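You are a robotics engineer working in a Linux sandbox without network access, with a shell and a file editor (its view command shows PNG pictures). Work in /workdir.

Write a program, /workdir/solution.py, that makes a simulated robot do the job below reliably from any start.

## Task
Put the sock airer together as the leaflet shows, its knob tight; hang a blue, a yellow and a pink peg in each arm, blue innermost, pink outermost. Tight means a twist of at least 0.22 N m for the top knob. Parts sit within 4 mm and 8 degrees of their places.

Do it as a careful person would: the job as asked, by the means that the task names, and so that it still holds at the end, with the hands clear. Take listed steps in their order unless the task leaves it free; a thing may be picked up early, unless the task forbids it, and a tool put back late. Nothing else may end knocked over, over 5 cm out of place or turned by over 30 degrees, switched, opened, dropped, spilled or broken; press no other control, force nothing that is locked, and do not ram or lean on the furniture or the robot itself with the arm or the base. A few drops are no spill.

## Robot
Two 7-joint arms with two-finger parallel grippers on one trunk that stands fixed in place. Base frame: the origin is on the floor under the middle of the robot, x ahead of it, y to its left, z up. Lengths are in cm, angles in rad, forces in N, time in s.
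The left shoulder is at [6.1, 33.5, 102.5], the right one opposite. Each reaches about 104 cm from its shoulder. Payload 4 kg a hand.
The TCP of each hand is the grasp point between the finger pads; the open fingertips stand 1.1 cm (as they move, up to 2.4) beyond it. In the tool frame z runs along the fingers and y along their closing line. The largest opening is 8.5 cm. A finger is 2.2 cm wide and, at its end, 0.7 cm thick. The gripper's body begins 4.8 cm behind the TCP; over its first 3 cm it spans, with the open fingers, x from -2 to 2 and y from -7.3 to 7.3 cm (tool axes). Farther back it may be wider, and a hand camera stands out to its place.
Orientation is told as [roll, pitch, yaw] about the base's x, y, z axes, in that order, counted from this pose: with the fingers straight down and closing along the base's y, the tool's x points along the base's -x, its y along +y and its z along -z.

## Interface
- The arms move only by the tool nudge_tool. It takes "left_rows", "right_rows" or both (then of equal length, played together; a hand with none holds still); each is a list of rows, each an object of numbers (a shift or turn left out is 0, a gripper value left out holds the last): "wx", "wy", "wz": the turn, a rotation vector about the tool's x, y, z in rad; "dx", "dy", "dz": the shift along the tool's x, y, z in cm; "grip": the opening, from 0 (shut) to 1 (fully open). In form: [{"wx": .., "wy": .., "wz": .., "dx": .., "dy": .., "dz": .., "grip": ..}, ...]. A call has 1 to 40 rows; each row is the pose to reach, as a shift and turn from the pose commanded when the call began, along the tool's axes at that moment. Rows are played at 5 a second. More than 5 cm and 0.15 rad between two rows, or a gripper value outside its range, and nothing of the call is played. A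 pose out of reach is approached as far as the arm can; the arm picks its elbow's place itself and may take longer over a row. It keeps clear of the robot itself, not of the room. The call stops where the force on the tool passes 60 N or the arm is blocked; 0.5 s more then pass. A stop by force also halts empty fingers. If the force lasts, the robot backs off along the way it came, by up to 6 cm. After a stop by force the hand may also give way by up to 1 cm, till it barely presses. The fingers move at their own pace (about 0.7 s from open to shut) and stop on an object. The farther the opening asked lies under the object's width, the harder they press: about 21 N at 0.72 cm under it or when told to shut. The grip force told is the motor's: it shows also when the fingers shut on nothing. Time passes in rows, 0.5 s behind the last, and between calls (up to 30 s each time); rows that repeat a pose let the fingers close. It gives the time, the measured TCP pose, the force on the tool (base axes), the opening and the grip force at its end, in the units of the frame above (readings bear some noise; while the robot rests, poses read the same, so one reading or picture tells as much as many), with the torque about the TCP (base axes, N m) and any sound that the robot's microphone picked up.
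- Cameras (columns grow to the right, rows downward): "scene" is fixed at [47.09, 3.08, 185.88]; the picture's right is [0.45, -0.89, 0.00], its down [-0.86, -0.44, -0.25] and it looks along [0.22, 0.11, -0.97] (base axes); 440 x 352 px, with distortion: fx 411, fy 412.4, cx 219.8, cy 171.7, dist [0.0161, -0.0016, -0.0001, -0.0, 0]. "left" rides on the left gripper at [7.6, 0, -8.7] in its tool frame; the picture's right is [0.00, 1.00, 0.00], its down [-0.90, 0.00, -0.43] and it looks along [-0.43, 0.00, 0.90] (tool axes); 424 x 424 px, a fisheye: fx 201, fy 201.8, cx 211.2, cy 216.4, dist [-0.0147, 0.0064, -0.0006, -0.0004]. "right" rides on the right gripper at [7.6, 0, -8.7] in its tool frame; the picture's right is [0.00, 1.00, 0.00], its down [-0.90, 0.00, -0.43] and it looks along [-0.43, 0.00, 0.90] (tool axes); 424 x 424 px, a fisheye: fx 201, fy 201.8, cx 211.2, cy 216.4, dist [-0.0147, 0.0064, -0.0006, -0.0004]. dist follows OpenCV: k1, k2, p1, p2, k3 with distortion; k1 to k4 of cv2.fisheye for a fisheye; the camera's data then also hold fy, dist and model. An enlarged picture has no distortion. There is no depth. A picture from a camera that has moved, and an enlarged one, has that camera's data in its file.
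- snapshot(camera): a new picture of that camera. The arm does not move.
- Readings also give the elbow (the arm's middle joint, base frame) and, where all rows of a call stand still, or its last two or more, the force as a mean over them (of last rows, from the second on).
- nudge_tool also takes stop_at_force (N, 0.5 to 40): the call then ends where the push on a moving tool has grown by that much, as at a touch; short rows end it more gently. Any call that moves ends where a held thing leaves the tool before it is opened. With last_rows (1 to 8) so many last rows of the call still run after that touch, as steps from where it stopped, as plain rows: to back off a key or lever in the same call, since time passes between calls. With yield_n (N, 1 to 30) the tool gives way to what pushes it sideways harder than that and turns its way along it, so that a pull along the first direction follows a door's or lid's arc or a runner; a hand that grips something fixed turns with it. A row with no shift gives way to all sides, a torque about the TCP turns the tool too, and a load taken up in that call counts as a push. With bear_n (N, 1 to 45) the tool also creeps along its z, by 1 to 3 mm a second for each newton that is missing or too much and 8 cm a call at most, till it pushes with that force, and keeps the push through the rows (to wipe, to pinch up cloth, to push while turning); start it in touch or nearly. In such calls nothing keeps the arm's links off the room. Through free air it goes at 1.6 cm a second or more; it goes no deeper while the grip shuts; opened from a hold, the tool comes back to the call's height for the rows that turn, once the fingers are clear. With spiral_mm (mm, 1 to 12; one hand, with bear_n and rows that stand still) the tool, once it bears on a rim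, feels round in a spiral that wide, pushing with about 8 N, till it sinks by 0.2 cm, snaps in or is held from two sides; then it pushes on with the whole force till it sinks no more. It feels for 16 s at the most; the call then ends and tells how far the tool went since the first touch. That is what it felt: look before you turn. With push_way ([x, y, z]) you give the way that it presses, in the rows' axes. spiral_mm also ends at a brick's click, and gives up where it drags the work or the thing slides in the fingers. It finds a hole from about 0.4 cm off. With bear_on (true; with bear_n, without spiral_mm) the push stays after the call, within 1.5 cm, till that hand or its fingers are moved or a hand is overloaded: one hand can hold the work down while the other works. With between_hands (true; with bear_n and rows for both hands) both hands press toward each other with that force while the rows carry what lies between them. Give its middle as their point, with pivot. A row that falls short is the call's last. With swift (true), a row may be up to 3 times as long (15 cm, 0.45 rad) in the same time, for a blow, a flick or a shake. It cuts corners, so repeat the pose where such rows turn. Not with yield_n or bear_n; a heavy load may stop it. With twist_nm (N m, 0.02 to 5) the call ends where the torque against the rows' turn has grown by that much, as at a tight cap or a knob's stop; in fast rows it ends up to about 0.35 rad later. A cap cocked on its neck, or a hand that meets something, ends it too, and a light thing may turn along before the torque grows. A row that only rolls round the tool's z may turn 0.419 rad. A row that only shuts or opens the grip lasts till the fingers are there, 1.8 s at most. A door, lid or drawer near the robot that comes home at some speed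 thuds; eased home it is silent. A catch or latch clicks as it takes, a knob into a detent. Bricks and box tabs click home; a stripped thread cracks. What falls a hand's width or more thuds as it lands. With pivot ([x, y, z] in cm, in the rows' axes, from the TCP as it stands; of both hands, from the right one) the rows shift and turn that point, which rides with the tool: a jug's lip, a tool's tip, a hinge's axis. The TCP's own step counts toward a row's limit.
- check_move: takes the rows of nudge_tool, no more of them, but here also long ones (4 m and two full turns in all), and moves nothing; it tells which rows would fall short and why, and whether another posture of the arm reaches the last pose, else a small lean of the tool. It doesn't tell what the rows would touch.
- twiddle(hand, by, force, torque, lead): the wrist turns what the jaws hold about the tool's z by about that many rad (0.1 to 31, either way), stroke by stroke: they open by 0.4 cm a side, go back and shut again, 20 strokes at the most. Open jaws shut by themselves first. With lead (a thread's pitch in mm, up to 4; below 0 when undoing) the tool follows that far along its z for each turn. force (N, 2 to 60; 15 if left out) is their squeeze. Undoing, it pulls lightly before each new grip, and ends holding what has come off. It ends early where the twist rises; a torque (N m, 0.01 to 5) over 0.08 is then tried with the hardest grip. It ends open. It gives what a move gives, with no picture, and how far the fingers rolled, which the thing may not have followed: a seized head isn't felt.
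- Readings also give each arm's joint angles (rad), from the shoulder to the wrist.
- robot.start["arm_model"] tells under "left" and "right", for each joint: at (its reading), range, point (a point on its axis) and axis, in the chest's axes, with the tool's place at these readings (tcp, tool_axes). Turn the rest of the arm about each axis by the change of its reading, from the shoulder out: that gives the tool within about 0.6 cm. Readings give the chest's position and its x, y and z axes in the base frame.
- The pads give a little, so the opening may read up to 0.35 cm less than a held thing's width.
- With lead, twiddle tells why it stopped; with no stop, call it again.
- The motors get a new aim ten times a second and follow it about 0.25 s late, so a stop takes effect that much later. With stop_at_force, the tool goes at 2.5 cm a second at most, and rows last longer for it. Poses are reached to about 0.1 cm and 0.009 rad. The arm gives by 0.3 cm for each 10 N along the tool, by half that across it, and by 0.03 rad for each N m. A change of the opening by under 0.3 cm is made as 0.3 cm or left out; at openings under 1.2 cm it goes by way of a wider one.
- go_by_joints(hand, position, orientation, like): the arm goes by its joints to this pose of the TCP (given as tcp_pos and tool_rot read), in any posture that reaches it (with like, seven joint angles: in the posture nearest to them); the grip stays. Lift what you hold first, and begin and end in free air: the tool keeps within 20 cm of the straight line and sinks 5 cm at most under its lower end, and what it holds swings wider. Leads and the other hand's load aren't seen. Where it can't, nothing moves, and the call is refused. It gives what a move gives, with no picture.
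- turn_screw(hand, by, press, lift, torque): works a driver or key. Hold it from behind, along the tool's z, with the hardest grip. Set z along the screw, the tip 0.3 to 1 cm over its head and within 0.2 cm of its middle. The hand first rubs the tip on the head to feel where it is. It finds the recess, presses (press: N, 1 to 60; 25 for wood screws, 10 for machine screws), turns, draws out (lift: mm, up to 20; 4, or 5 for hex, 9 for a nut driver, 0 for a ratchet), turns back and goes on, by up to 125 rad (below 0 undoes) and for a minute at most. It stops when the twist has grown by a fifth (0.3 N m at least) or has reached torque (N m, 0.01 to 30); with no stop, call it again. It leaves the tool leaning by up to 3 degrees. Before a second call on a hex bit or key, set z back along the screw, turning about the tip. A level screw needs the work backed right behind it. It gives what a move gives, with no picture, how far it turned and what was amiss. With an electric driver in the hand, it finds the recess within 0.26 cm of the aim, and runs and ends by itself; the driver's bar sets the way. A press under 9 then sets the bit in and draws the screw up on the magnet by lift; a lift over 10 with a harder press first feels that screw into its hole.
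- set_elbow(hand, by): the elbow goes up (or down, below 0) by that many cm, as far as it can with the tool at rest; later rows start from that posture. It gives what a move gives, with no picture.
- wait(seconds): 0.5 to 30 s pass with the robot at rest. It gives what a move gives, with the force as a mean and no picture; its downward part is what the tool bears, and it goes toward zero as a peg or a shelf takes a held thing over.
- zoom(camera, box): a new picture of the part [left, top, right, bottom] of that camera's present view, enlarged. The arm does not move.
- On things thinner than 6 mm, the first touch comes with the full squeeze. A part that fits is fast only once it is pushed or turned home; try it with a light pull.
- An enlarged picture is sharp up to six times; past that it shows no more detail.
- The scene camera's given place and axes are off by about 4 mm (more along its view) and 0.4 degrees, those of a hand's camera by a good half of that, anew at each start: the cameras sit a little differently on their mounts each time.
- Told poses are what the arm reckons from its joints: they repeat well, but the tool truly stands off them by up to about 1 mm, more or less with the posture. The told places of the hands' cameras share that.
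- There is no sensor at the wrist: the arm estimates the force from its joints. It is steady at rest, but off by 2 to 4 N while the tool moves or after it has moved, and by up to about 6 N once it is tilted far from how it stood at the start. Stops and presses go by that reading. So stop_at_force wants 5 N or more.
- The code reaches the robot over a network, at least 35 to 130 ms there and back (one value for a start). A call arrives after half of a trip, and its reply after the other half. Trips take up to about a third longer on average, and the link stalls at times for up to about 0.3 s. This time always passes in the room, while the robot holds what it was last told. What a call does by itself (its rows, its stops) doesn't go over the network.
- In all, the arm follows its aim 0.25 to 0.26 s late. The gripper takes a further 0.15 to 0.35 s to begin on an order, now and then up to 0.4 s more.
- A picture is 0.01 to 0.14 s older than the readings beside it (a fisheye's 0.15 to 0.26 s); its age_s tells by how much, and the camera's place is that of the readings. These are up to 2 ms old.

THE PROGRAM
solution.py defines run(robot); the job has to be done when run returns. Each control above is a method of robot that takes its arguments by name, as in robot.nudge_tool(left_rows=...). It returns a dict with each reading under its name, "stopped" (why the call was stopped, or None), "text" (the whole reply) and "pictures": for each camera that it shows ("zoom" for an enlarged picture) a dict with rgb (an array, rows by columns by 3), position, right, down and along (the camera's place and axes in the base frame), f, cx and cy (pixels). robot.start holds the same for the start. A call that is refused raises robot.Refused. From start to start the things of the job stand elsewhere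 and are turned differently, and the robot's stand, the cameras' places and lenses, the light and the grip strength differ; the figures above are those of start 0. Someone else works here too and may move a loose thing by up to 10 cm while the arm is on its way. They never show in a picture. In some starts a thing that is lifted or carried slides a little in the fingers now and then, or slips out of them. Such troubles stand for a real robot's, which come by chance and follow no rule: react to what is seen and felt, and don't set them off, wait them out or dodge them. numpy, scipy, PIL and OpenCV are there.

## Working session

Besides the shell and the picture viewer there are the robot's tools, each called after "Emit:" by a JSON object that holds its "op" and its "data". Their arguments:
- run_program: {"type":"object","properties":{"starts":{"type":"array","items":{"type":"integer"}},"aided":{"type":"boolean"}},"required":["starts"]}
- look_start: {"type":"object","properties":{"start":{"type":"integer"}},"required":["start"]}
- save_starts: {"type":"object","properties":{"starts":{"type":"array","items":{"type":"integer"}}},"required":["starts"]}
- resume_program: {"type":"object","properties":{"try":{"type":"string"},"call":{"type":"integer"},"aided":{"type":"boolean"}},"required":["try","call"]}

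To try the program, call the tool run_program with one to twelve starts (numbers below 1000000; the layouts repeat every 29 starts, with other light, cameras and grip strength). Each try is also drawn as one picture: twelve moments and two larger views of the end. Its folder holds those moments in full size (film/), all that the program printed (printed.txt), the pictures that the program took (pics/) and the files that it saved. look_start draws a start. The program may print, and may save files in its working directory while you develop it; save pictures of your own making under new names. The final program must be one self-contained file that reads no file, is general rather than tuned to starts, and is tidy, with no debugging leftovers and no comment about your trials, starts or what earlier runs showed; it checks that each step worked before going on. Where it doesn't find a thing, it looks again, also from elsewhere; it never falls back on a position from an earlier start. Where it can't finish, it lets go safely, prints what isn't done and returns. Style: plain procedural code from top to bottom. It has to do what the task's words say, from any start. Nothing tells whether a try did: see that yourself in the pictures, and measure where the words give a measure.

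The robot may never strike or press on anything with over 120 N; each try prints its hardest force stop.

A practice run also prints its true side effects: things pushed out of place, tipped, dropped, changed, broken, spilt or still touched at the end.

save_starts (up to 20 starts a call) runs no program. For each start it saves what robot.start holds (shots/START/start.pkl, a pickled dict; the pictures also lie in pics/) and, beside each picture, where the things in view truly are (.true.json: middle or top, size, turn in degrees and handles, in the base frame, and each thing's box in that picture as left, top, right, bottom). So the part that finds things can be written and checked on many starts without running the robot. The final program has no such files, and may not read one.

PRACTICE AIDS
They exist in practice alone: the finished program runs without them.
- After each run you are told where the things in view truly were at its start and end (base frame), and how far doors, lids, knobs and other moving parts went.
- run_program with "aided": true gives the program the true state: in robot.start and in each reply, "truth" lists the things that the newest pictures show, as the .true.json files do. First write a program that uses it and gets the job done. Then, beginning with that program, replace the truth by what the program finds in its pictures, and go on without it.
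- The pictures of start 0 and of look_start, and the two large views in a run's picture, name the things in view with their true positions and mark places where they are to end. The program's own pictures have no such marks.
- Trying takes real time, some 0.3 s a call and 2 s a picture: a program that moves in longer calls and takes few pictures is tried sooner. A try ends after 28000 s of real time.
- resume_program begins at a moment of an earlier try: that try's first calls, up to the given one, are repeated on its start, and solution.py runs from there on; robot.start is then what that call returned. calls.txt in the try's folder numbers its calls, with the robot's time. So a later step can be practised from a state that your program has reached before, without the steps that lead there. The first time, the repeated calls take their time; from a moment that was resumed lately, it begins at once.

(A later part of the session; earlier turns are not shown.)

```bash
cd /workdir; cat src/70_act.py; cat dev/hooks.py; cat dev/build.py; cat dev/lg
```

```text
# ---------------------------------------------------------------- taking and passing parts

def holder_of(part):
    return next(hand for hand, load in state["load"].items() if load and load["part"] is part)


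def squared(kind, hold, way, width):
    """How a part lies in the tool's frame once the pads have pressed it flat and to the middle."""
    closing = hold[1, :3]
    face = np.sign(closing) * (np.abs(closing) == np.abs(closing).max())
    if (kind == "knob" and width > 3) or (kind == "arm" and width > 2):
        face = unit(closing * ((1, 1, 0) if kind == "knob" else (0, 1, 1)))
    hold = turned_about(pose((fingertip(width) - 0.7) * Z), turn_onto(hold[:3, :3] @ face, Y), hold)
    return shifted(hold, -apply(hold @ way, (fingertip(width) - 0.7) * Z)[1] * Y)


def inspect(hand, part):
    measure_load(hand, part)
    if part["kind"] == "arm":
        measure_tenon(hand, part)


def let_go(hand, room=FINGER_ROOM, distance=4.0):
    state["load"][hand] = None
    grip(hand, reading(hand, "opening") + room)
    state["aim"][hand] = tool(hand)
    withdraw(hand, distance)


def close_on(hand, part, grasp, measure):
    """From just before a grasp, goes in, makes sure that the part is still there, and shuts the fingers."""
    table = state["grasps"][part["kind"]]
    way, width = table["poses"][grasp], table["widths"][grasp]
    state["tried"].append(part["pose"] @ way)
    try:
        settle(hand, part["pose"] @ way @ pose(-3.5 * Z))
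        press(hand, state["aim"][hand] @ pose(3.5 * Z), 8)
        measure(hand, part)
        distance, angle = apart(part["pose"] @ way, tool(hand))
        if distance > 0.6 or angle > 0.25:
            raise Setback(f"the {hand} hand did not get round the {part['name']}")
        grip(hand, 0)
        if abs(reading(hand, "opening") - width + 0.1) > 0.45:
            grip(hand, max(width, reading(hand, "opening")) + FINGER_ROOM)
            raise Setback(f"the {hand} hand did not get hold of the {part['name']}")
    except Setback:
        withdraw(hand, 6)
        raise
    state["tried"].pop()
    hold = squared(part["kind"], inverse(tool(hand)) @ part["pose"], way, width)
    state["load"][hand] = {"part": part, "width": width, "hold": hold}
    part.update(status="held", pose=tool(hand) @ hold)


def take(part, where):
    """Takes hold of a loose part by a grasp from which it can be brought to that pose, and tells by which hand."""
    kind, table = part["kind"], state["grasps"][part["kind"]]
    for _ in range(3):
        planned, way = part["pose"], best_way(part, where, table, picking_costs(part))
        if not np.isfinite(way["cost"]):
            overlook(min(HANDS, key=lambda one: length(planned[:3, 3] - SHOULDER[one])), planned[:3, 3])
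            raise Setback(f"no hand can take the {part['name']}")
        hand, grasp = way["hand"], way["grasp"]
        park(OTHER[hand])
        state["tried"].append(planned @ table["poses"][grasp])
        travel(hand, drawn_in(hand, state["tried"][-1] @ HOVER))
        grip(hand, table["openings"][grasp])
        measure_loose(hand, part)
        state["tried"].pop()
        distance, angle = apart(planned, part["pose"])
        if distance < 0.4 and angle < 0.1:
            break
    close_on(hand, part, grasp, measure_loose)
    return hand


def pick_up(part, where):
    hand = take(part, where)
    if part["kind"] in HOLDERS and part["pose"][2, 2] > 0.9:
        slide(hand, drawn_in(hand, shifted(state["aim"][hand], 2.8 * Z)), 0.4)
    else:
        withdraw(hand, 2.2, 0.4)
    inspect(hand, part)


def present_grasp(part):
    """The grasp by which a part is held, as a table of one."""
    load = state["load"][holder_of(part)]
    return grasp_table(part["kind"], [(inverse(load["hold"]), load["width"], load["width"] + FINGER_ROOM, 0.0)])


def hand_over(part, way):
    giver = holder_of(part)
    taker, table = OTHER[giver], state["grasps"][part["kind"]]
    state["tried"].append(way["meeting"] @ table["poses"][way["taken"]])
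    travel(giver, way["meeting"] @ inverse(state["load"][giver]["hold"]))
    measure_load(giver, part)
    grip(taker, table["openings"][way["taken"]])
    travel(taker, part["pose"] @ table["poses"][way["taken"]] @ HOVER)
    measure_load(taker, part)
    state["tried"].pop()
    close_on(taker, part, way["taken"], measure_load)
    let_go(giver, distance=7.0)
    park(giver)
    inspect(taker, part)


def put_down(part):
    """Lowers a held part onto a free spot of a board, as flat as may be, and lets it go."""
    hand, solids = holder_of(part), obstacles(part)
    body, middle = body_of(hand), state["load"][hand]["hold"] @ pose(SHAPES[part["kind"]]["middle"])
    turns = [facing(0 * Z, heading * DEG, lean * DEG) @ spin(roll * DEG)
             for heading in range(0, 360, 30) for lean in (0, 25, 50) for roll in range(0, 360 if lean else 1, 90)]
    turns = np.array([shifted(one, Z * (BOARD - corners(placed(one, body))[..., 2].min())) for one in turns])
    poses = np.concatenate([shifted(turns, apply(board["pose"], (x, y, 0)) * (1, 1, 0))
                            for board in state["things"][:2] for x in range(-9, 10, 3) for y in range(9, 25, 3)])
    costs = strain(hand, poses) + (poses @ middle)[:, 2, 3] + poses[:, 2, 2]
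    likely = np.argsort(costs)[:1500]
    upright = solids[corners(solids)[..., 2].max(1) > BOARD + 0.1]
    room = gaps(placed(poses[likely], body), upright, 4.0).reshape(len(likely), -1).min(1)
    best = poses[likely[np.argmin(costs[likely] + 0.6 * (4 - room) ** 2)]]
    park(OTHER[hand])
    travel(hand, shifted(best, 3 * Z))
    press(hand, shifted(best, -1.2 * Z), 6, 0.2)
    lose(part)
    let_go(hand, 3.0)


# ---------------------------------------------------------------- fitting parts

TOUCH = 7
# For each part: the push that takes it home, the hardest push that the airer stands there, the height above
# home under which it stays in by itself, and the point of it that ends where it first met its host.
PUSH = {"post": 14, "hub": 24, "arm": 12, "blue peg": 17, "yellow peg": 17, "pink peg": 14}
HARDEST = {"post": 30, "hub": 38, "arm": 24, "blue peg": 38, "yellow peg": 38, "pink peg": 20}
SECURE = {"post": 1.2, "hub": 1.3, "arm": 0.9, "knob": 1.08, "peg": 3.5}
MOUTH = {"post": 3 * Z, "hub": 0.5 * Z, "arm": TENON * X - 0.4 * Z, "knob": 1.4 * Z, "peg": -1.4 * Z}
# Where the fingertips may press on each kind of part, and how far apart.
CROWNS = {"post": (17.9 * Z, 0.0), "hub": (1.1 * Z, 3.0), "arm": (TENON * X + 0.4 * Z, 0.0), "peg": (0 * Z, 0.0)}
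HOME = 0.28
SAG = {"blue peg": 0.1, "yellow peg": 0.17, "pink peg": 0.24}  # of the airer, under a hand that barely presses
TIGHT = 0.3


def place_foot(seat, foot):
    """Slides the foot, which is too heavy for a stretched arm to lift, to where both hands reach the airer well."""
    site = building_site(foot)
    site = min((site @ spin(k * np.pi / 2) for k in range(4)), key=lambda one: apart(one, foot["pose"])[1])
    distance, angle = apart(site, foot["pose"])
    if distance > 1 or angle > 0.1:
        hand = take(foot, site)
        start, goal = state["aim"][hand], site @ inverse(state["load"][hand]["hold"])
        eased = [shifted(one, 0.6 * Z) for one in [start] * 3 + steps(start, goal, 1.0)]
        follow(hand, eased + steps(eased[-1], goal, 0.25) + [goal])
        foot.update(pose=pose([*foot["pose"][:2, 3], TABLE], levelled("foot", foot["pose"])[:3, :3]), status="loose")
        let_go(hand)
        measure_loose(hand, foot)
    foot["status"] = "fitted"
    seat.update(part=foot, done=True)


def vantage(hand, part, seat, over):
    """Of some tool poses near this one, that from which the camera sees most round the seat's mouth."""
    model, pieces = host_shape(seat)
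    mouth = apply(seat_pose(seat), MOUTH[part["kind"]])
    others, solids = solids_of(present_but(part, *pieces), "core"), obstacles()

    def merit(offset):
        where = shifted(over, offset)
        eye = where @ state["mount"][hand]
        glance = turn_onto(Z, unit(apply(inverse(eye), mouth)))
        screens = placed(where, np.r_[finger_screens(reading(hand, "opening")), body_of(hand)[14:]])
        view = blank_view(eye @ pose(rotation=turn(glance)), np.r_[others, grown(screens, 0.15)])
        points, *_, lengths = visible_edges(model, pieces[0]["pose"], view)
        shown = np.log(lengths @ np.exp(-(length(apply(pieces[0]["pose"], points) - mouth) / 5) ** 2) + 0.01)
        room = clearance(placed(where, body_of(hand)), solids, 1.0)
        trouble = 0.1 * length(offset) + 0.1 * strain(hand, where) + exposure(where)
        return shown + 2 * room - trouble - 5 * max(length(glance) - 0.7, 0)

    offsets = [rise * Z + radius * turn(Z * k * np.pi / 6) @ X
               for rise in (0, 2.5) for radius in (0, 2.5, 5, 7.5, 10) for k in range(12 if radius else 1)]
    return shifted(over, max(offsets, key=merit))


def height_held(part, seat):
    """How far a held part is above its place."""
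    mouth = MOUTH[part["kind"]]
    return apply(part["pose"], mouth)[2] - apply(seat_pose(seat), mouth)[2] + SAG.get(part["name"], 0)


def askew(part, seat):
    """Whether a part leans too much to be in its seat; a peg's lean can't be told once its shank is hidden."""
    return part["kind"] != "peg" and part["pose"][:3, 2] @ seat_pose(seat)[:3, 2] < np.cos(8 * DEG)


def push(part, seat, force, farthest=np.inf):
    """Pushes a held part down toward its place, and looks whether it has shifted in the fingers."""
    hand, depth = holder_of(part), min(max(height_held(part, seat), 0) + 0.3 + GIVE * force, farthest)
    press(hand, shifted(state["aim"][hand], -depth * Z), force, max(depth / 38, 0.2))
    measure_load(hand, part, may_swing=part["kind"] != "peg")


def work_in(part, seat):
    """Pushes a part home that has found its way in; where it sticks, rocks it and keeps each lean that helps."""
    hand, force = holder_of(part), PUSH[part["name"]]
    mouth, began = seat_pose(seat) @ pose(MOUTH[part["kind"]]), tool(hand)[:3, 3]
    push(part, seat, force)
    for count, lean in enumerate(angle * axis for angle in (0.035, 0.07) for axis in (Y, X, -X, -Y)):
        before = height_held(part, seat)
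        if not HOME < before < ENTRY[part["kind"]] - 0.3 or askew(part, seat):
            return
        drift = (tool(hand)[:3, 3] - began) * (1, 1, 0)
        aim = shifted(state["aim"][hand], -unit(drift) * max(length(drift) - 0.8, 0))
        follow(hand, [turned_about(mouth, lean, aim)] * 2)
        push(part, seat, force + count / 12 * (HARDEST[part["name"]] - force))
        if height_held(part, seat) > max(before - 0.2, HOME):
            follow(hand, [turned_about(mouth, -lean, state["aim"][hand])] * 2)


def comes_free(part, seat):
    """Lifts a held part a little and tells whether its host stays behind; if not, sets both down again."""
    hand, (model, pieces) = holder_of(part), host_shape(seat)
    slide(hand, shifted(state["aim"][hand], 1.4 * Z), 0.4)
    view = screened(close_up(hand, pieces[0]), *pieces)
    layers = layers_for(pieces[0], view)
    stayed, lifted = (locate(model, [shifted(pieces[0]["pose"], z * Z)], view, layers, 0.2, BUILT) for z in (0, 1.2))
    free = lifted.share < max(stayed.share + 0.05, SEEN)
    if not free:
        push(part, seat, PUSH[part["name"]])
    return free


def push_in(part, seat, position, misses):
    """Brings a held part over its seat and pushes it in; after misses it aims a little aside."""
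    hand, kind = holder_of(part), part["kind"]

    def tool_at(height):
        return shifted(like_poses(kind, seat_pose(seat))[position], height * Z) @ inverse(state["load"][hand]["hold"])

    travel(hand, vantage(hand, part, seat, tool_at(ENTRY[kind] + 1.3)))
    measure_host(hand, seat)
    (inspect if misses else measure_load)(hand, part)
    if apart(tool_at(0), tool(hand))[1] > 0.25:
        return False
    if apart(tool_at(ENTRY[kind] + 1.3), tool(hand))[0] > 3:
        travel(hand, tool_at(ENTRY[kind] + 1.3))
        measure_load(hand, part)
    aside = 0.08 * np.sqrt(misses) * turn(2.4 * misses * Z) @ X
    settle(hand, shifted(tool_at(ENTRY[kind] + 0.5), aside))
    over = state["aim"][hand]
    # An arm that lands on the rim swings between the pads before the push is felt, so it goes only a short way.
    push(part, seat, TOUCH, 1.25 if kind == "arm" else np.inf)
    if -0.7 < height_held(part, seat) < ENTRY[kind] - (0.12 if kind == "peg" else 0.33) and not askew(part, seat):
        if kind != "knob" and height_held(part, seat) > 0.15:
            work_in(part, seat)
        if (height_held(part, seat) < SECURE[kind] and not askew(part, seat)) or not comes_free(part, seat):
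            return True
    slide(hand, shifted(over, 0.9 * Z), 0.4)
    return False


def fit_held(part, seat):
    """Gets a held part into its seat, passing it from hand to hand if need be."""
    misses = 0
    for _ in range(9):
        hand = holder_of(part)
        so_far = np.array([[0 if one == hand else np.inf] for one in HANDS])
        way = best_way(part, seat_pose(seat), present_grasp(part), so_far)
        if way["meeting"] is not None:
            hand_over(part, way)
        elif way["position"] is None:
            break
        elif push_in(part, seat, way["position"], misses):
            part.update(status="fitted", host=seat["host"]["part"])
            seat["part"] = part
            let_go(hand)
            return hand
        else:
            misses += 1
    put_down(part)
    raise Setback(f"the {part['name']} has to be taken anew")


def tamp(part, seat):
    """Presses on a part with the fingertips, and tells by touch how far it stands above its place."""
    kind = part["kind"]
    crown, opening = CROWNS[kind]
    ways = [fan(crown, turn(Z * angle * DEG) @ X, -Z, opening, [0.0], 30, room=0) for angle in range(0, 180, 30)]
    table = grasp_table(kind, sum(ways, []))
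    costs = stance_costs(table, seat_pose(seat), obstacles(part), table["seating"], 5)
    side, best = np.unravel_index(costs.argmin(), costs.shape)
    hand, way = HANDS[side], table["poses"][best]
    park(OTHER[hand])
    travel(hand, drawn_in(hand, shifted(seat_pose(seat) @ way, (SECURE[kind] + 2.5) * Z)))
    grip(hand, 6.0)
    measure_host(hand, seat)
    grip(hand, opening)
    home = seat_pose(seat) @ way
    settle(hand, shifted(home, (SECURE[kind] + 1) * Z))
    over = state["aim"][hand]
    for force in (PUSH[part["name"]], HARDEST[part["name"]]):
        press(hand, shifted(home, -(0.3 + GIVE * force) * Z), force, 0.25)
        rise = tool(hand)[2, 3] - home[2, 3] + SAG.get(part["name"], 0)
        slide(hand, over, 1.0)
        if rise <= HOME:
            break
    return rise


def check_home(hand, part, seat):
    """Makes sure that a part sits all the way down; hand is that which has just let it go, if any."""
    if hand and height_held(part, seat) < HOME and height_in_seat(hand, part, seat) < 0.45:
        return
    rise = tamp(part, seat)
    if rise < -0.7:
        lose(part)
    if not -0.7 <= rise <= HOME:
< truncated lines 318-364 >
...ing in things("loose") if thing["name"] == name]
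    hand, seat = None, next((seat for seat in seats if seat["part"]), None)
    if not seat and not parts:
        raise Setback(f"no {name} is to be seen")
    if name == "foot":
        return place_foot(seats[0], parts[0])
    if not seat:
        part = parts[0]
        if part["status"] == "loose":
            part, part["seat"] = next_pair(parts, seats)
            pick_up(part, seat_pose(part["seat"]))
        seat = part["seat"]
        hand = fit_held(part, seat)
    if name == "knob":
        tighten(seat["part"], seat)
    else:
        check_home(hand, seat["part"], seat)
    seat["part"]["pose"], seat["done"] = seat_pose(seat), True


# ---------------------------------------------------------------- the job

LEEWAYS = (0.0, 0.06, -0.05)


def look_around(name, attempt):
    """Takes the hands out of the way and surveys the table; a missing part is also sought from nearby."""
    leeway = LEEWAYS[(attempt - 1) % len(LEEWAYS)]
    for hand in HANDS:
        if state["load"][hand]:
            travel(hand, viewpoint(hand, apply(bench_frame(), (-28 * SIDE[hand], 10, 0))))
        else:
            park(hand, (85 - 25 * (attempt % 2 == 0)) * DEG)
    survey(look("scene", table_middle(), 70, 14), leeway)
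    for hand, x, y in itertools.product(HANDS, (28, 8), (8, 26)):
        if missing(name) and not things("held"):
            overlook(hand, apply(bench_frame(), (-x * SIDE[hand], y, 0)), leeway)


def get_ready():
    """Finds all things and makes the three cameras agree."""
    list_things()
    for hand in HANDS:
        if not swing_over(hand, rest_pose(hand)):
            glide(hand, thinned(sweep(hand, state["aim"][hand], rest_pose(hand))))
    scene = look("scene", table_middle(), 70, 14)
    balance(scene, 0.4)
    for leeway in (0, -0.04, 0.04, -0.08, 0.08, -0.12):
        seek(missing("board"), scene, leeway)
        if not missing("board"):
            break
    else:
        raise Setback("the boards with the parts are not to be seen")
    survey(scene)
    state["leaflet"] = find_leaflet(scene)
    boards = sorted(things("loose", kind="board"), key=lambda board: (inverse(bench_frame()) @ board["pose"])[0, 3])
    for hand, board in zip(HANDS, boards):
        if not any(align_by_fingers(hand, apply(board["pose"], spot)) for spot in ((0, 14, 0), (0, 24, 0), (12, 20, 0))):
            raise Setback(f"the {hand} camera does not show its fingers")
        overlook(hand, apply(board["pose"], (0, 12, 0)))
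    model = joined([(SHAPES["board"], board["pose"]) for board in boards])
    align(scene, model, np.eye(4), 2.0, (0.6, 0.6, 1.0, 0.01, 0.01, 0.01))
    for post in things("loose", kind="post"):
        if post["standing"]:
            add_thing("stand", "brown", post["pose"], "fixed")
    if not things("missing"):
        state["first view"] = {**scene, "things": [dict(thing) for thing in things("loose")]}


def undone():
    return [seat for seat in state["seats"] if not seat["done"]]


def build():
    """Fills the seats in their order, looking again after each setback."""
    in_a_row, in_all = 0, 0
    while undone() and in_a_row < 12 and in_all < 50:
        name = undone()[0]["name"]
        try:
            for part in things("held"):
                if part["name"] != name or in_a_row % 3 == 0:
                    put_down(part)
            if in_a_row:
                look_around(name, in_a_row)
            do_step([seat for seat in undone() if seat["name"] == name])
            in_a_row = 0
        except Setback as trouble:
            print(f"Trying again: {trouble}.")
            in_a_row, in_all = in_a_row + 1, in_all + 1


def clear_away():
    """Lays down what is still held, and takes the hands away from the airer."""
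    for part in things("held"):
        put_down(part)
    for hand in HANDS:
        park(hand)


def succeeds(stage):
    for _ in range(3):
        try:
            stage()
            return True
        except Setback as trouble:
            print(f"Trying again: {trouble}.")
    return False


def run(robot):
    wake(robot)
    state["grasps"] = {kind: grasp_table(kind, grasp_list(kind)) for kind in SYMMETRY}
    state["seats"] = list_seats()
    if succeeds(get_ready):
        build()
        succeeds(clear_away)
    left_over = [seat["name"] for seat in undone()]
    print("Not done: " + ", ".join(left_over) if left_over else "The sock airer is complete.")


# ======================= development hooks
import pickle as _pk, time as _tm, traceback as _tb, base64 as _b64, zlib as _zl
np.set_printoptions(precision=2, suppress=True, linewidth=250)
_D = {'calls': 0, 'truth': [], 'n': 0, 'views': [], 't0': _tm.time(), 'states': [], 'match': None}
_logf = open('log.txt', 'w')
def _log(*a):
    _logf.write('%4d %6.0f ' % (_D['calls'], state.get('reading', {}).get('clock', 0)) + ' '.join(str(x) for x in a) + '\n'); _logf.flush()
def _wrap(name):
    def deco(f):
        g = globals()[name]
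        globals()[name] = lambda *a, **k: f(g, *a, **k)
    return deco
_print = print
def print(*a):
    _log('PRINT', *a); _print(*a)
@_wrap('call')
def _(g, name, **k):
    try: r = g(name, **k)
    except Exception as e:
        _D['calls'] += 1; _log('REFUSED', name, e); raise
    _D['calls'] += 1
    if name == 'zoom' and r.get('truth'): _D['truth'] = r['truth']
    h = k.get('hand') or ('left' if 'left_rows' in k else 'right')
    if r.get('stopped') or r.get('heard') or name in ('twiddle', 'go_by_joints') or 'twist_nm' in k:
        _log('  !', name, h, r.get('stopped'), r.get('heard'), r.get('fingers rolled', ''), r.get(h + '_tcp_pos'), 'F', r.get(h + '_force'), 'M', r.get(h + '_wrist_torque'))
    return r
_CEN = {'arm': (0, 0, -1), 'peg': (0, 0, -3), 'post': (0, 0, 8.95), 'foot': (0, 0, 2.6)}
def _err(t, W=None):
    W = t['pose'] if W is None else W
    m = apply(W, _CEN.get(t['kind'], (0, 0, 0))); tilt = np.arccos(np.clip(W[2, 2], -1, 1)) / DEG; yaw = np.arctan2(W[1, 0], W[0, 0]) / DEG
    s = '%s#%d %s y%.1f t%.1f' % (t['name'], t['number'], m, yaw, tilt)
    c = [u for u in _D['truth'] if t['kind'] in u['name'] and (t['kind'] != 'peg' or t['colour'] in u['name'])]
    if c:
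        u = min(c, key=lambda u: length(u['centre'] - m))
        if length(u['centre'] - m) < 3: s += ' ERR %s y%.0f t%.0f' % (m - u['centre'], (yaw - u['yaw'] + 45) % 90 - 45, tilt - u['tilt'])
    return s
@_wrap('locate')
def _(g, model, guesses, view, *a, **k):
    m = g(model, guesses, view, *a, **k); _D['match'] = model, m, view, guesses, a[1:]; return m
def _overlay(view, items):
    im = (255 * (np.clip(view['rgb'], 0, 255) / 255.) ** .8).astype('u1')
    for model, W in items:
        for u in visible_edges(model, W, view)[1]: cv2.circle(im, tuple(np.round(u * 16).astype(int).tolist()), 12, (255, 0, 0), -1, cv2.LINE_AA, 4)
    return im
def _keep(tag, t):
    if not _D['match']: return
    model, m, view, guesses, args = _D['match']; _D['match'] = None; _D['n'] += 1
    _log('  v%d' % _D['n'], tag, view['camera'], 'q%.2f e%.1f' % (m.share, m.evidence), _err(t, t['pose'] if tag == 'loose' else m.pose))
    _D['views'].append({'n': _D['n'], 'tag': tag, 'kind': t['kind'], 'colour': t['colour'], 'model': next((k for k, v in SHAPES.items() if v is model), None), 'match': tuple(m), 'guesses': guesses, 'args': args, 'truth': _D['truth'],
        'tool': tool(view['camera']), 'view': {**{k: v for k, v in view.items() if k not in ('rgb', 'chroma')}, 'jpg': cv2.imencode('.jpg', np.clip(view['rgb'] * .9, 0, 255).astype('u1'), [1, 97, cv2.IMWRITE_JPEG_SAMPLING_FACTOR, cv2.IMWRITE_JPEG_SAMPLING_FACTOR_444])[1]}})
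def _measured(name, tag, pick):
    @_wrap(name)
    def _(g, *a):
        t = pick(*a)
        try: r = g(*a)
        finally: _keep(tag, t)
        if tag == 'seated': _log('  rise %.2f' % r)
        return r
_measured('measure_loose', 'loose', lambda h, p: p)
_measured('measure_host', 'host', lambda h, s: s['host']['part'])
_measured('height_in_seat', 'seated', lambda h, p, s: p)
@_wrap('measure_load')
def _(g, h, p, *aa, **k):
    L = state['load'][holder_of(p)]; a = L['hold']; r = g(h, p, *aa, **k); _keep('load', p)
    d = pose(-1.5 * Z) @ L['hold'] @ inverse(a) @ pose(1.5 * Z); _log('     moved in hand', d[:3, 3], turn_vector(d[:3, :3]) / DEG, 'op', reading(h, 'opening')); return r
@_wrap('measure_tenon')
def _(g, h, p):
    a = p['pose']; _D['match'] = None; g(h, p)
    if _D['match']: _keep('tenon', p); _log('     rolled by %.1f' % (turn_vector((inverse(a) @ p['pose'])[:3, :3])[0] / DEG))
@_wrap('tamp')
def _(g, *a):
    r = g(*a); _log('  TAMP %.2f' % r); return r
@_wrap('survey')
def _(g, view, *a):
    t = _tm.process_time(); r = g(view, *a); _D['n'] += 1
    _log('survey s%d' % _D['n'], view['camera'], 'cpu %.0f' % (_tm.process_time() - t), 'missing', [t['name'] for t in things('missing')])
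    im = _overlay(dict(view, blockers=NO_BOXES), [(SHAPES[t['kind']], t['pose']) for t in things('loose', 'fitted')])
    cv2.imwrite('s%d.jpg' % _D['n'], im[..., ::-1], [1, 85])
    if things('missing'): _pk.dump(({**view, 'chroma': None, 'rgb': np.clip(view['rgb'], 0, 255).astype('u1')}, _frozen()), open('s%d.pkl' % _D['n'], 'wb'))
    return r
@_wrap('best_way')
def _(g, p, where, table, before):
    w = g(p, where, table, before); G = table['poses'][w['grasp']]
    _log('way', p['name'], w['hand'], 'cost %.1f' % w['cost'], 'HANDOVER' * (w['meeting'] is not None), 'g%d' % w['grasp'], 'at', G[:3, 3], 'z', G[:3, 2], 'y', G[:3, 1], 'hold %.1f' % table['holding'][w['grasp']]); return w
@_wrap('route')
def _(g, h, goal, heights):
    t = _tm.process_time(); r = g(h, goal, heights); path = sum(r, []); o = OTHER[h]
    room = gaps(placed(path, body_of(h)), np.r_[obstacles(), limbs(o)[:2], placed(tool(o), body_of(o))], 2.5).reshape(len(path), -1).min(1)
    if room.min() < min(1.2, room[0] - .1, room[-1] - .1) or room.min() < 0 or len(heights) == 1 or not np.isfinite(strain(h, np.array(path)).max()):
        _log('  route', h, 'n', [len(x) for x in r], 'room %.1f (%.1f %.1f)' % (room.min(), room[0], room[-1]), 'strain', [round(float(strain(h, np.array(x)).max()), 1) for x in r], 'cpu %.1f' % (_tm.process_time() - t))
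    return r
@_wrap('follow')
def _(g, h, path, **k):
    r = g(h, path, **k)
    if not r and not k: _log('  SHORT', h, path[-1][:3, 3], tool(h)[:3, 3], 'angle %.2f' % apart(path[-1], tool(h))[1], reading(h, 'joint angles'), np.array(posture(h, tool(h))), state['reading']['text'][:200].replace('\n', ' '))
    return r
@_wrap('press')
def _(g, h, goal, *a):
    r = g(h, goal, *a); L = state['load'][h]
    if L or not r: _log('  press', r, 'left', tool(h)[:3, 3] - goal[:3, 3], 'F', reading(h, 'force'), 'off seat %s' % (L['part']['pose'][:3, 3] - seat_pose(L['part']['seat'])[:3, 3]) if L and L['part'].get('seat') and L['part']['seat']['host']['part'] else '')
    return r
@_wrap('is_contorted')
def _(g, h):
    r = g(h)
    if r: _log('  CONTORTED', h, reading(h, 'joint angles'), plain_joints(h, tool(h)))
    return r
_rng = np.random.default_rng()
class _Dropped(Exception): pass
@_wrap('do_step')
def _(g, seats):
    try: g(seats)
    except _Dropped: pass
@_wrap('build')
def _(g):
    g()
    while _DROP and undone() and 'peg' in undone()[0]['name']:
        name = undone()[0]['name']; print('GIVEUP', name)
        for s in undone():
            if s['name'] == name: s['done'] = True
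        for t in missing(name): t['status'] = 'gone'
        g()
@_wrap('push_in')
def _(g, p, seat, position, misses):
    if p['kind'] != 'peg' and _rng.random() > .3: p['dropped'] = True
    if p['kind'] in _DROP and not p.get('dropped') and not misses:
        p['dropped'] = True; h = holder_of(p)
        goal = shifted(like_poses(p['kind'], seat_pose(seat))[position], (ENTRY[p['kind']] + 1.3) * Z + _rng.normal(size=3) * (1.5, 1.5, 0)) @ inverse(state['load'][h]['hold'])
        path = sum(route(h, goal, HEIGHTS), []); ok = [i for i in range(1, len(path)) if exposure(path[i]) < .2]
        if ok and not is_contorted(h):
            i = ok[min(int(_rng.uniform(0, 1.25) * len(ok)), len(ok) - 1)]
            a, b = thinned(path[:i + 1]), thinned(path[i:] + path[-1:])[:3]
            follow(h, a[:-12]); a = a[-12:]; rows = rows_for(h, a + b + b[-1:] * 2); rows[h + '_rows'][max(len(a) - 2, 0)]['grip'] = min(float(reading(h, 'opening') + 1) / 8.5, 1)
            call('nudge_tool', **rows); state['aim'][h] = tool(h); _log('DROP', p['name'], 'bench', apply(inverse(bench_frame()), path[i][:3, 3]))
            state['load'][h] = None; lose(p); look_around(p['name'], 1); raise _Dropped()
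    return g(p, seat, position, misses)
def _frozen():
    return _pk.dumps({k: v for k, v in state.items() if k not in ('robot', 'grasps', 'lens', 'first view')})
@_wrap('do_step')
def _(g, seats):
    _log('STEP', len(_D['states']), seats[0]['name'], len(seats), 'real %.0f cpu %.0f' % (_tm.time() - _D['t0'], _tm.process_time()))
    _D['states'].append((_D['calls'], _frozen()))
    if len(_D['states']) > _MAXSTEPS: raise KeyboardInterrupt
    return g(seats)
@_wrap('get_ready')
def _(g, *a):
    if not _RESUME:
        g(*a)
        if 'first view' in state: v = state['first view']; _pk.dump({**v, 'chroma': None, 'rgb': np.clip(v['rgb'], 0, 255).astype('u1')}, open('first.pkl', 'wb'))
        return
    r = state['reading']; state.update(_pk.loads(_zl.decompress(_b64.b64decode(_RESUME)))); call('wait', seconds=.5)
@_wrap('wake')
def _(g, robot):
    if _RESUME and 'left_tcp_pos' not in robot.start: robot.start.update({k: v for k, v in robot.wait(seconds=.5).items() if k != 'pictures'})
    g(robot)
@_wrap('run')
def _(g, robot):
    try: g(robot)
    except KeyboardInterrupt: print('cut short')
    except Exception: print(_tb.format_exc()[-400:])
    _log('END real %.0f cpu %.0f' % (_tm.time() - _D['t0'], _tm.process_time()))
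    _pk.dump({'views': _D['views'], 'states': _D['states']}, open('z.pkl', 'wb'))
"""build.py final | dev [maxsteps] [run step]"""
import os,sys,glob,pickle,zlib,base64
src=''.join(open(f).read() for f in sorted(glob.glob('/workdir/src/[0-9]*.py')))
if sys.argv[1]=='dev':
    res=''
    if len(sys.argv)>3:
        c,s=pickle.load(open(f'/workdir/runs/{sys.argv[3]}/z.pkl','rb'))['states'][int(sys.argv[4])]; print('call',c); res=base64.b64encode(zlib.compress(s)).decode()
    src+=open('/workdir/dev/hooks.py').read()+f'_MAXSTEPS={sys.argv[2] if len(sys.argv)>2 else 60}\n_RESUME={res!r}\n_DROP={os.environ.get("DROP","")!r}\n'
compile(src,'s','exec'); open('/workdir/solution.py','w').write(src)
#!/bin/bash
# lg run from to
sed -E 's/nudge_tool (left|right) stopped in row ([0-9]+) \([a-z ]+\): /row \2 /; s/the force on the tool changed by as much as was asked.*tool got/FORCE/; s/ +/ /g; s/\[ /[/g; s/ \]/]/g' runs/$1/log.txt | awk -v a=$2 -v b=$3 '$1>=a && $1<=b' | grep -v "FORCE None" | awk '/moved in hand/{s=$0; gsub(/[][]/," ",s); n=split(s,f," "); if (f[6]^2+f[7]^2+f[8]^2<0.015 && f[9]^2+f[10]^2+f[11]^2<2.3) next} {print}' | cut -c1-${4:-190}
```

```bash
cd /workdir; sed -n 312,368p src/70_act.py; echo ------; dev/lg 030_start4 0 400 | grep -n "" | sed -n 1,20p; dev/lg 030_start4 0 400 | grep -E "STEP|PRINT|host" | head -70
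```

```text
    if hand and height_held(part, seat) < HOME and height_in_seat(hand, part, seat) < 0.45:
        return
    rise = tamp(part, seat)
    if rise < -0.7:
        lose(part)
    if not -0.7 <= rise <= HOME:
        raise Setback(f"the {part['name']} is not in its place")


def on_knob(hand, knob):
    """The upright tool pose that holds the knob's flanks, with the wrist wound back."""
    point = knob["pose"][:3, 3] + Z * (0.4 + fingertip(4.05))
    return facing(point, heading_of(hand, point)) @ spin(-1.8)


def roll(hand, angle, count, **options):
    """Rolls the tool; tells whether the twist rose to that of a tight knob."""
    rows = [{"wz": angle * (k + 1) / count} for k in range(count)]
    stopped = call("nudge_tool", **{f"{hand}_rows": rows}, twist_nm=TIGHT, **options)["stopped"]
    return "torque" in (stopped or "")


def tighten(knob, seat):
    """Screws the knob down until a slow turn meets the twist wanted."""
    hand = min(HANDS, key=lambda one: strain(one, shifted(on_knob(one, knob), 2 * Z)))
    park(OTHER[hand])
    for _ in range(8):
        grip(hand, 6.0)
        travel(hand, drawn_in(hand, shifted(on_knob(hand, knob), 3.5 * Z)))
        rise = height_in_seat(hand, knob, seat)
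        if np.isinf(rise):
            not_found(knob)
        knob["pose"] = seat_pose(seat) @ pose(rise * Z)
        settle(hand, shifted(on_knob(hand, knob), 2 * Z))
        settle(hand, on_knob(hand, knob))
        grip(hand, 0)
        if rise > 0.55:
            roll(hand, 3.6, 24, bear_n=8)
        resisted = "twist" in (call("twiddle", hand=hand, by=31, lead=1.25, torque=TIGHT)["stopped"] or "")
        if resisted:
            grip(hand, 0)
        tight = resisted and roll(hand, 0.6, 30)
        let_go(hand)
        slide(hand, state["aim"][hand] @ spin(-0.6 * SIDE[hand] * reading(hand, "joint angles")[6]))
        if tight and height_in_seat(hand, knob, seat) < HOME:
            return
    raise Setback("the knob is not tight")


def do_step(seats):
    """Fills one of several like seats, and checks it."""
    name = seats[0]["name"]
    parts = things("held") or [thing for thing in things("loose") if thing["name"] == name]
    hand, seat = None, next((seat for seat in seats if seat["part"]), None)
    if not seat and not parts:
        raise Setback(f"no {name} is to be seen")
    if name == "foot":
------
1: 1 11 ! go_by_joints left None None [14.82, 70.47, 106.48] F [0.6, -0.5, 0.4] M [-0.04, -0.01, 0.08]
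2: 3 20 ! go_by_joints right None None [33.87, -59.51, 106.48] F [0.8, 1.4, 0.1] M [-0.41, 0.01, 0.02]
3: 30 21 survey s1 scene cpu 55 missing []
4: 41 64 survey s2 left cpu 7 missing []
5: 54 87 survey s3 right cpu 14 missing []
6: 54 87 STEP 0 foot 1 real 646 cpu 100
7: 54 87 way foot left cost 0.6 g19 at [-0.48 0. 4.91] z [0.26 0. -0.97] y [-0. -1. -0.] hold 0.0
8: 60 121 v4 loose left q0.90 e25.3 foot#2 [71.82 9.81 74.6] y-2.6 t0.0 ERR [0.02 0.01 -0.] y-1 t0
9: 60 121 way foot left cost 0.6 g19 at [-0.48 0. 4.91] z [0.26 0. -0.97] y [-0. -1. -0.] hold 0.0
10: 63 124 v5 loose left q0.89 e24.7 foot#2 [71.84 9.8 74.6] y-2.0 t0.0 ERR [0.04 0. -0.] y-0 t0
11: 67 132 press None left [0.05 -0. 0.01] F [-1.6 1.1 1.] 
12: 68 132 v6 loose left q0.68 e14.5 foot#2 [71.82 9.83 74.6] y-1.2 t0.0 ERR [0.02 0.03 0.] y1 t0
13: 73 142 v7 loose left q0.85 e24.7 foot#2 [63.27 13.01 74.6] y-5.5 t0.0 ERR [0.07 0.01 -0.] y-1 t0
14: 73 142 STEP 1 post 1 real 709 cpu 106
15: 73 142 way post left cost 0.8 g6 at [0. -0.51 13.71] z [0. 0.26 -0.97] y [1. 0. 0.] hold 0.1
16: 77 151 v8 loose left q0.76 e10.9 post#3 [79.19 36.9 81.85] y-99.1 t0.3 ERR [0.09 0. 0.05] y-0 t0
17: 81 158 press None left [0.03 0.03 -0.01] F [-0.7 1.5 1.2] 
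18: 82 158 v9 loose left q0.74 e13.2 post#3 [79.16 36.91 81.86] y-99.0 t0.4 ERR [0.06 0.01 0.06] y0 t0
19: 85 162 v10 load left q0.75 e13.4 post#3 [79.15 36.99 84.66] y-99.1 t0.2 ERR [0.05 -0.01 0.06] y-0 t0
20: 85 162 way post left cost 0.5 g0 at [0.01 -0.43 13.68] z [-0. 0.26 -0.97] y [1. 0. -0.] hold 0.1
 54 87 STEP 0 foot 1 real 646 cpu 100
 73 142 STEP 1 post 1 real 709 cpu 106
 88 169 v11 host left q0.85 e25.1 foot#2 [63.27 13.02 74.56] y-3.9 t0.1 ERR [0.07 0.02 -0.04] y1 t0
 100 187 v15 host left q0.90 e22.0 foot#2 [63.3 13.02 74.54] y-3.6 t0.3 ERR [0.1 0.02 -0.06] y1 t0
 101 187 STEP 2 hub 1 real 783 cpu 114
 121 229 v21 host right q0.72 e7.0 foot#2 [63.11 13.05 74.61] y-3.5 t0.1 ERR [-0.09 0.05 0.01] y2 t0
 122 229 v22 host right q0.42 e3.3 post#3 [62.98 13.04 83.15] y-3.7 t0.2 ERR [-0.22 0.04 -0.05] y0 t0
 164 300 v33 host right q0.39 e1.7 foot#2 [63.23 12.66 74.63] y-4.4 t0.8 ERR [0.03 -0.34 0.03] y1 t1
 165 300 v34 host right q0.69 e10.2 post#3 [63.12 12.45 83.15] y-3.3 t0.2 ERR [-0.08 -0.55 0.05] y2 t0
 203 373 v43 host left q0.86 e24.0 foot#2 [63.35 13.02 74.53] y-4.9 t0.4 ERR [0.15 0.02 -0.07] y0 t0
 204 373 v44 host left q0.74 e10.9 post#3 [63.31 13. 83.16] y-4.4 t0.2 ERR [0.11 0. 0.06] y1 t0
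 218 397 v49 host left q0.88 e19.7 foot#2 [63.3 13.02 74.56] y-4.7 t0.1 ERR [0.1 0.02 -0.04] y0 t0
 219 397 STEP 3 arm 4 real 1162 cpu 147
 234 426 v54 host left q0.86 e34.0 hub#4 [63.23 12.97 88.84] y-4.5 t0.4 ERR [0.03 -0.03 0.04] y0 t-180
 249 446 v59 host left q0.69 e14.5 hub#4 [63.43 12.97 88.81] y-4.8 t0.7 ERR [0.03 -0.03 0.01] y0 t-177
 250 446 STEP 4 arm 3 real 1241 cpu 157
 266 480 v65 host left q0.82 e32.6 hub#4 [63.49 12.95 88.85] y-4.9 t0.4 ERR [0.09 -0.05 0.05] y0 t-178
 277 495 v69 host left q0.65 e20.7 hub#4 [63.49 13.21 88.83] y-4.9 t1.3 ERR [-0.01 0.01 0.03] y0 t-176
 278 495 STEP 5 arm 2 real 1314 cpu 167
 296 527 v76 host left q0.70 e17.5 hub#4 [63.48 13.26 88.81] y-4.9 t0.4 ERR [-0.02 0.06 0.01] y0 t-177
 307 542 v80 host left q0.78 e19.5 hub#4 [63.33 13.25 88.83] y-4.9 t0.6 ERR [0.03 0.05 0.03] y0 t-178
 308 542 STEP 6 arm 1 real 1385 cpu 177
 322 573 PRINT Trying again: the right hand did not get hold of the arm.
 350 580 STEP 7 arm 1 real 1463 cpu 204
 368 639 v90 host left q0.75 e16.7 hub#4 [63.25 13.29 88.84] y-4.8 t0.5 ERR [-0.05 0.09 0.04] y0 t-178
 379 654 v94 host left q0.79 e15.4 hub#4 [63.27 13.12 88.83] y-4.7 t0.1 ERR [0.07 0.12 0.03] y0 t-180
 380 654 STEP 8 knob 1 real 1547 cpu 216
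 400 696 v100 host right q0.38 e2.7 hub#4 [62.97 13.01 88.8] y-1.9 t0.2 ERR [-0.23 0.01 0.] y3 t-180
```

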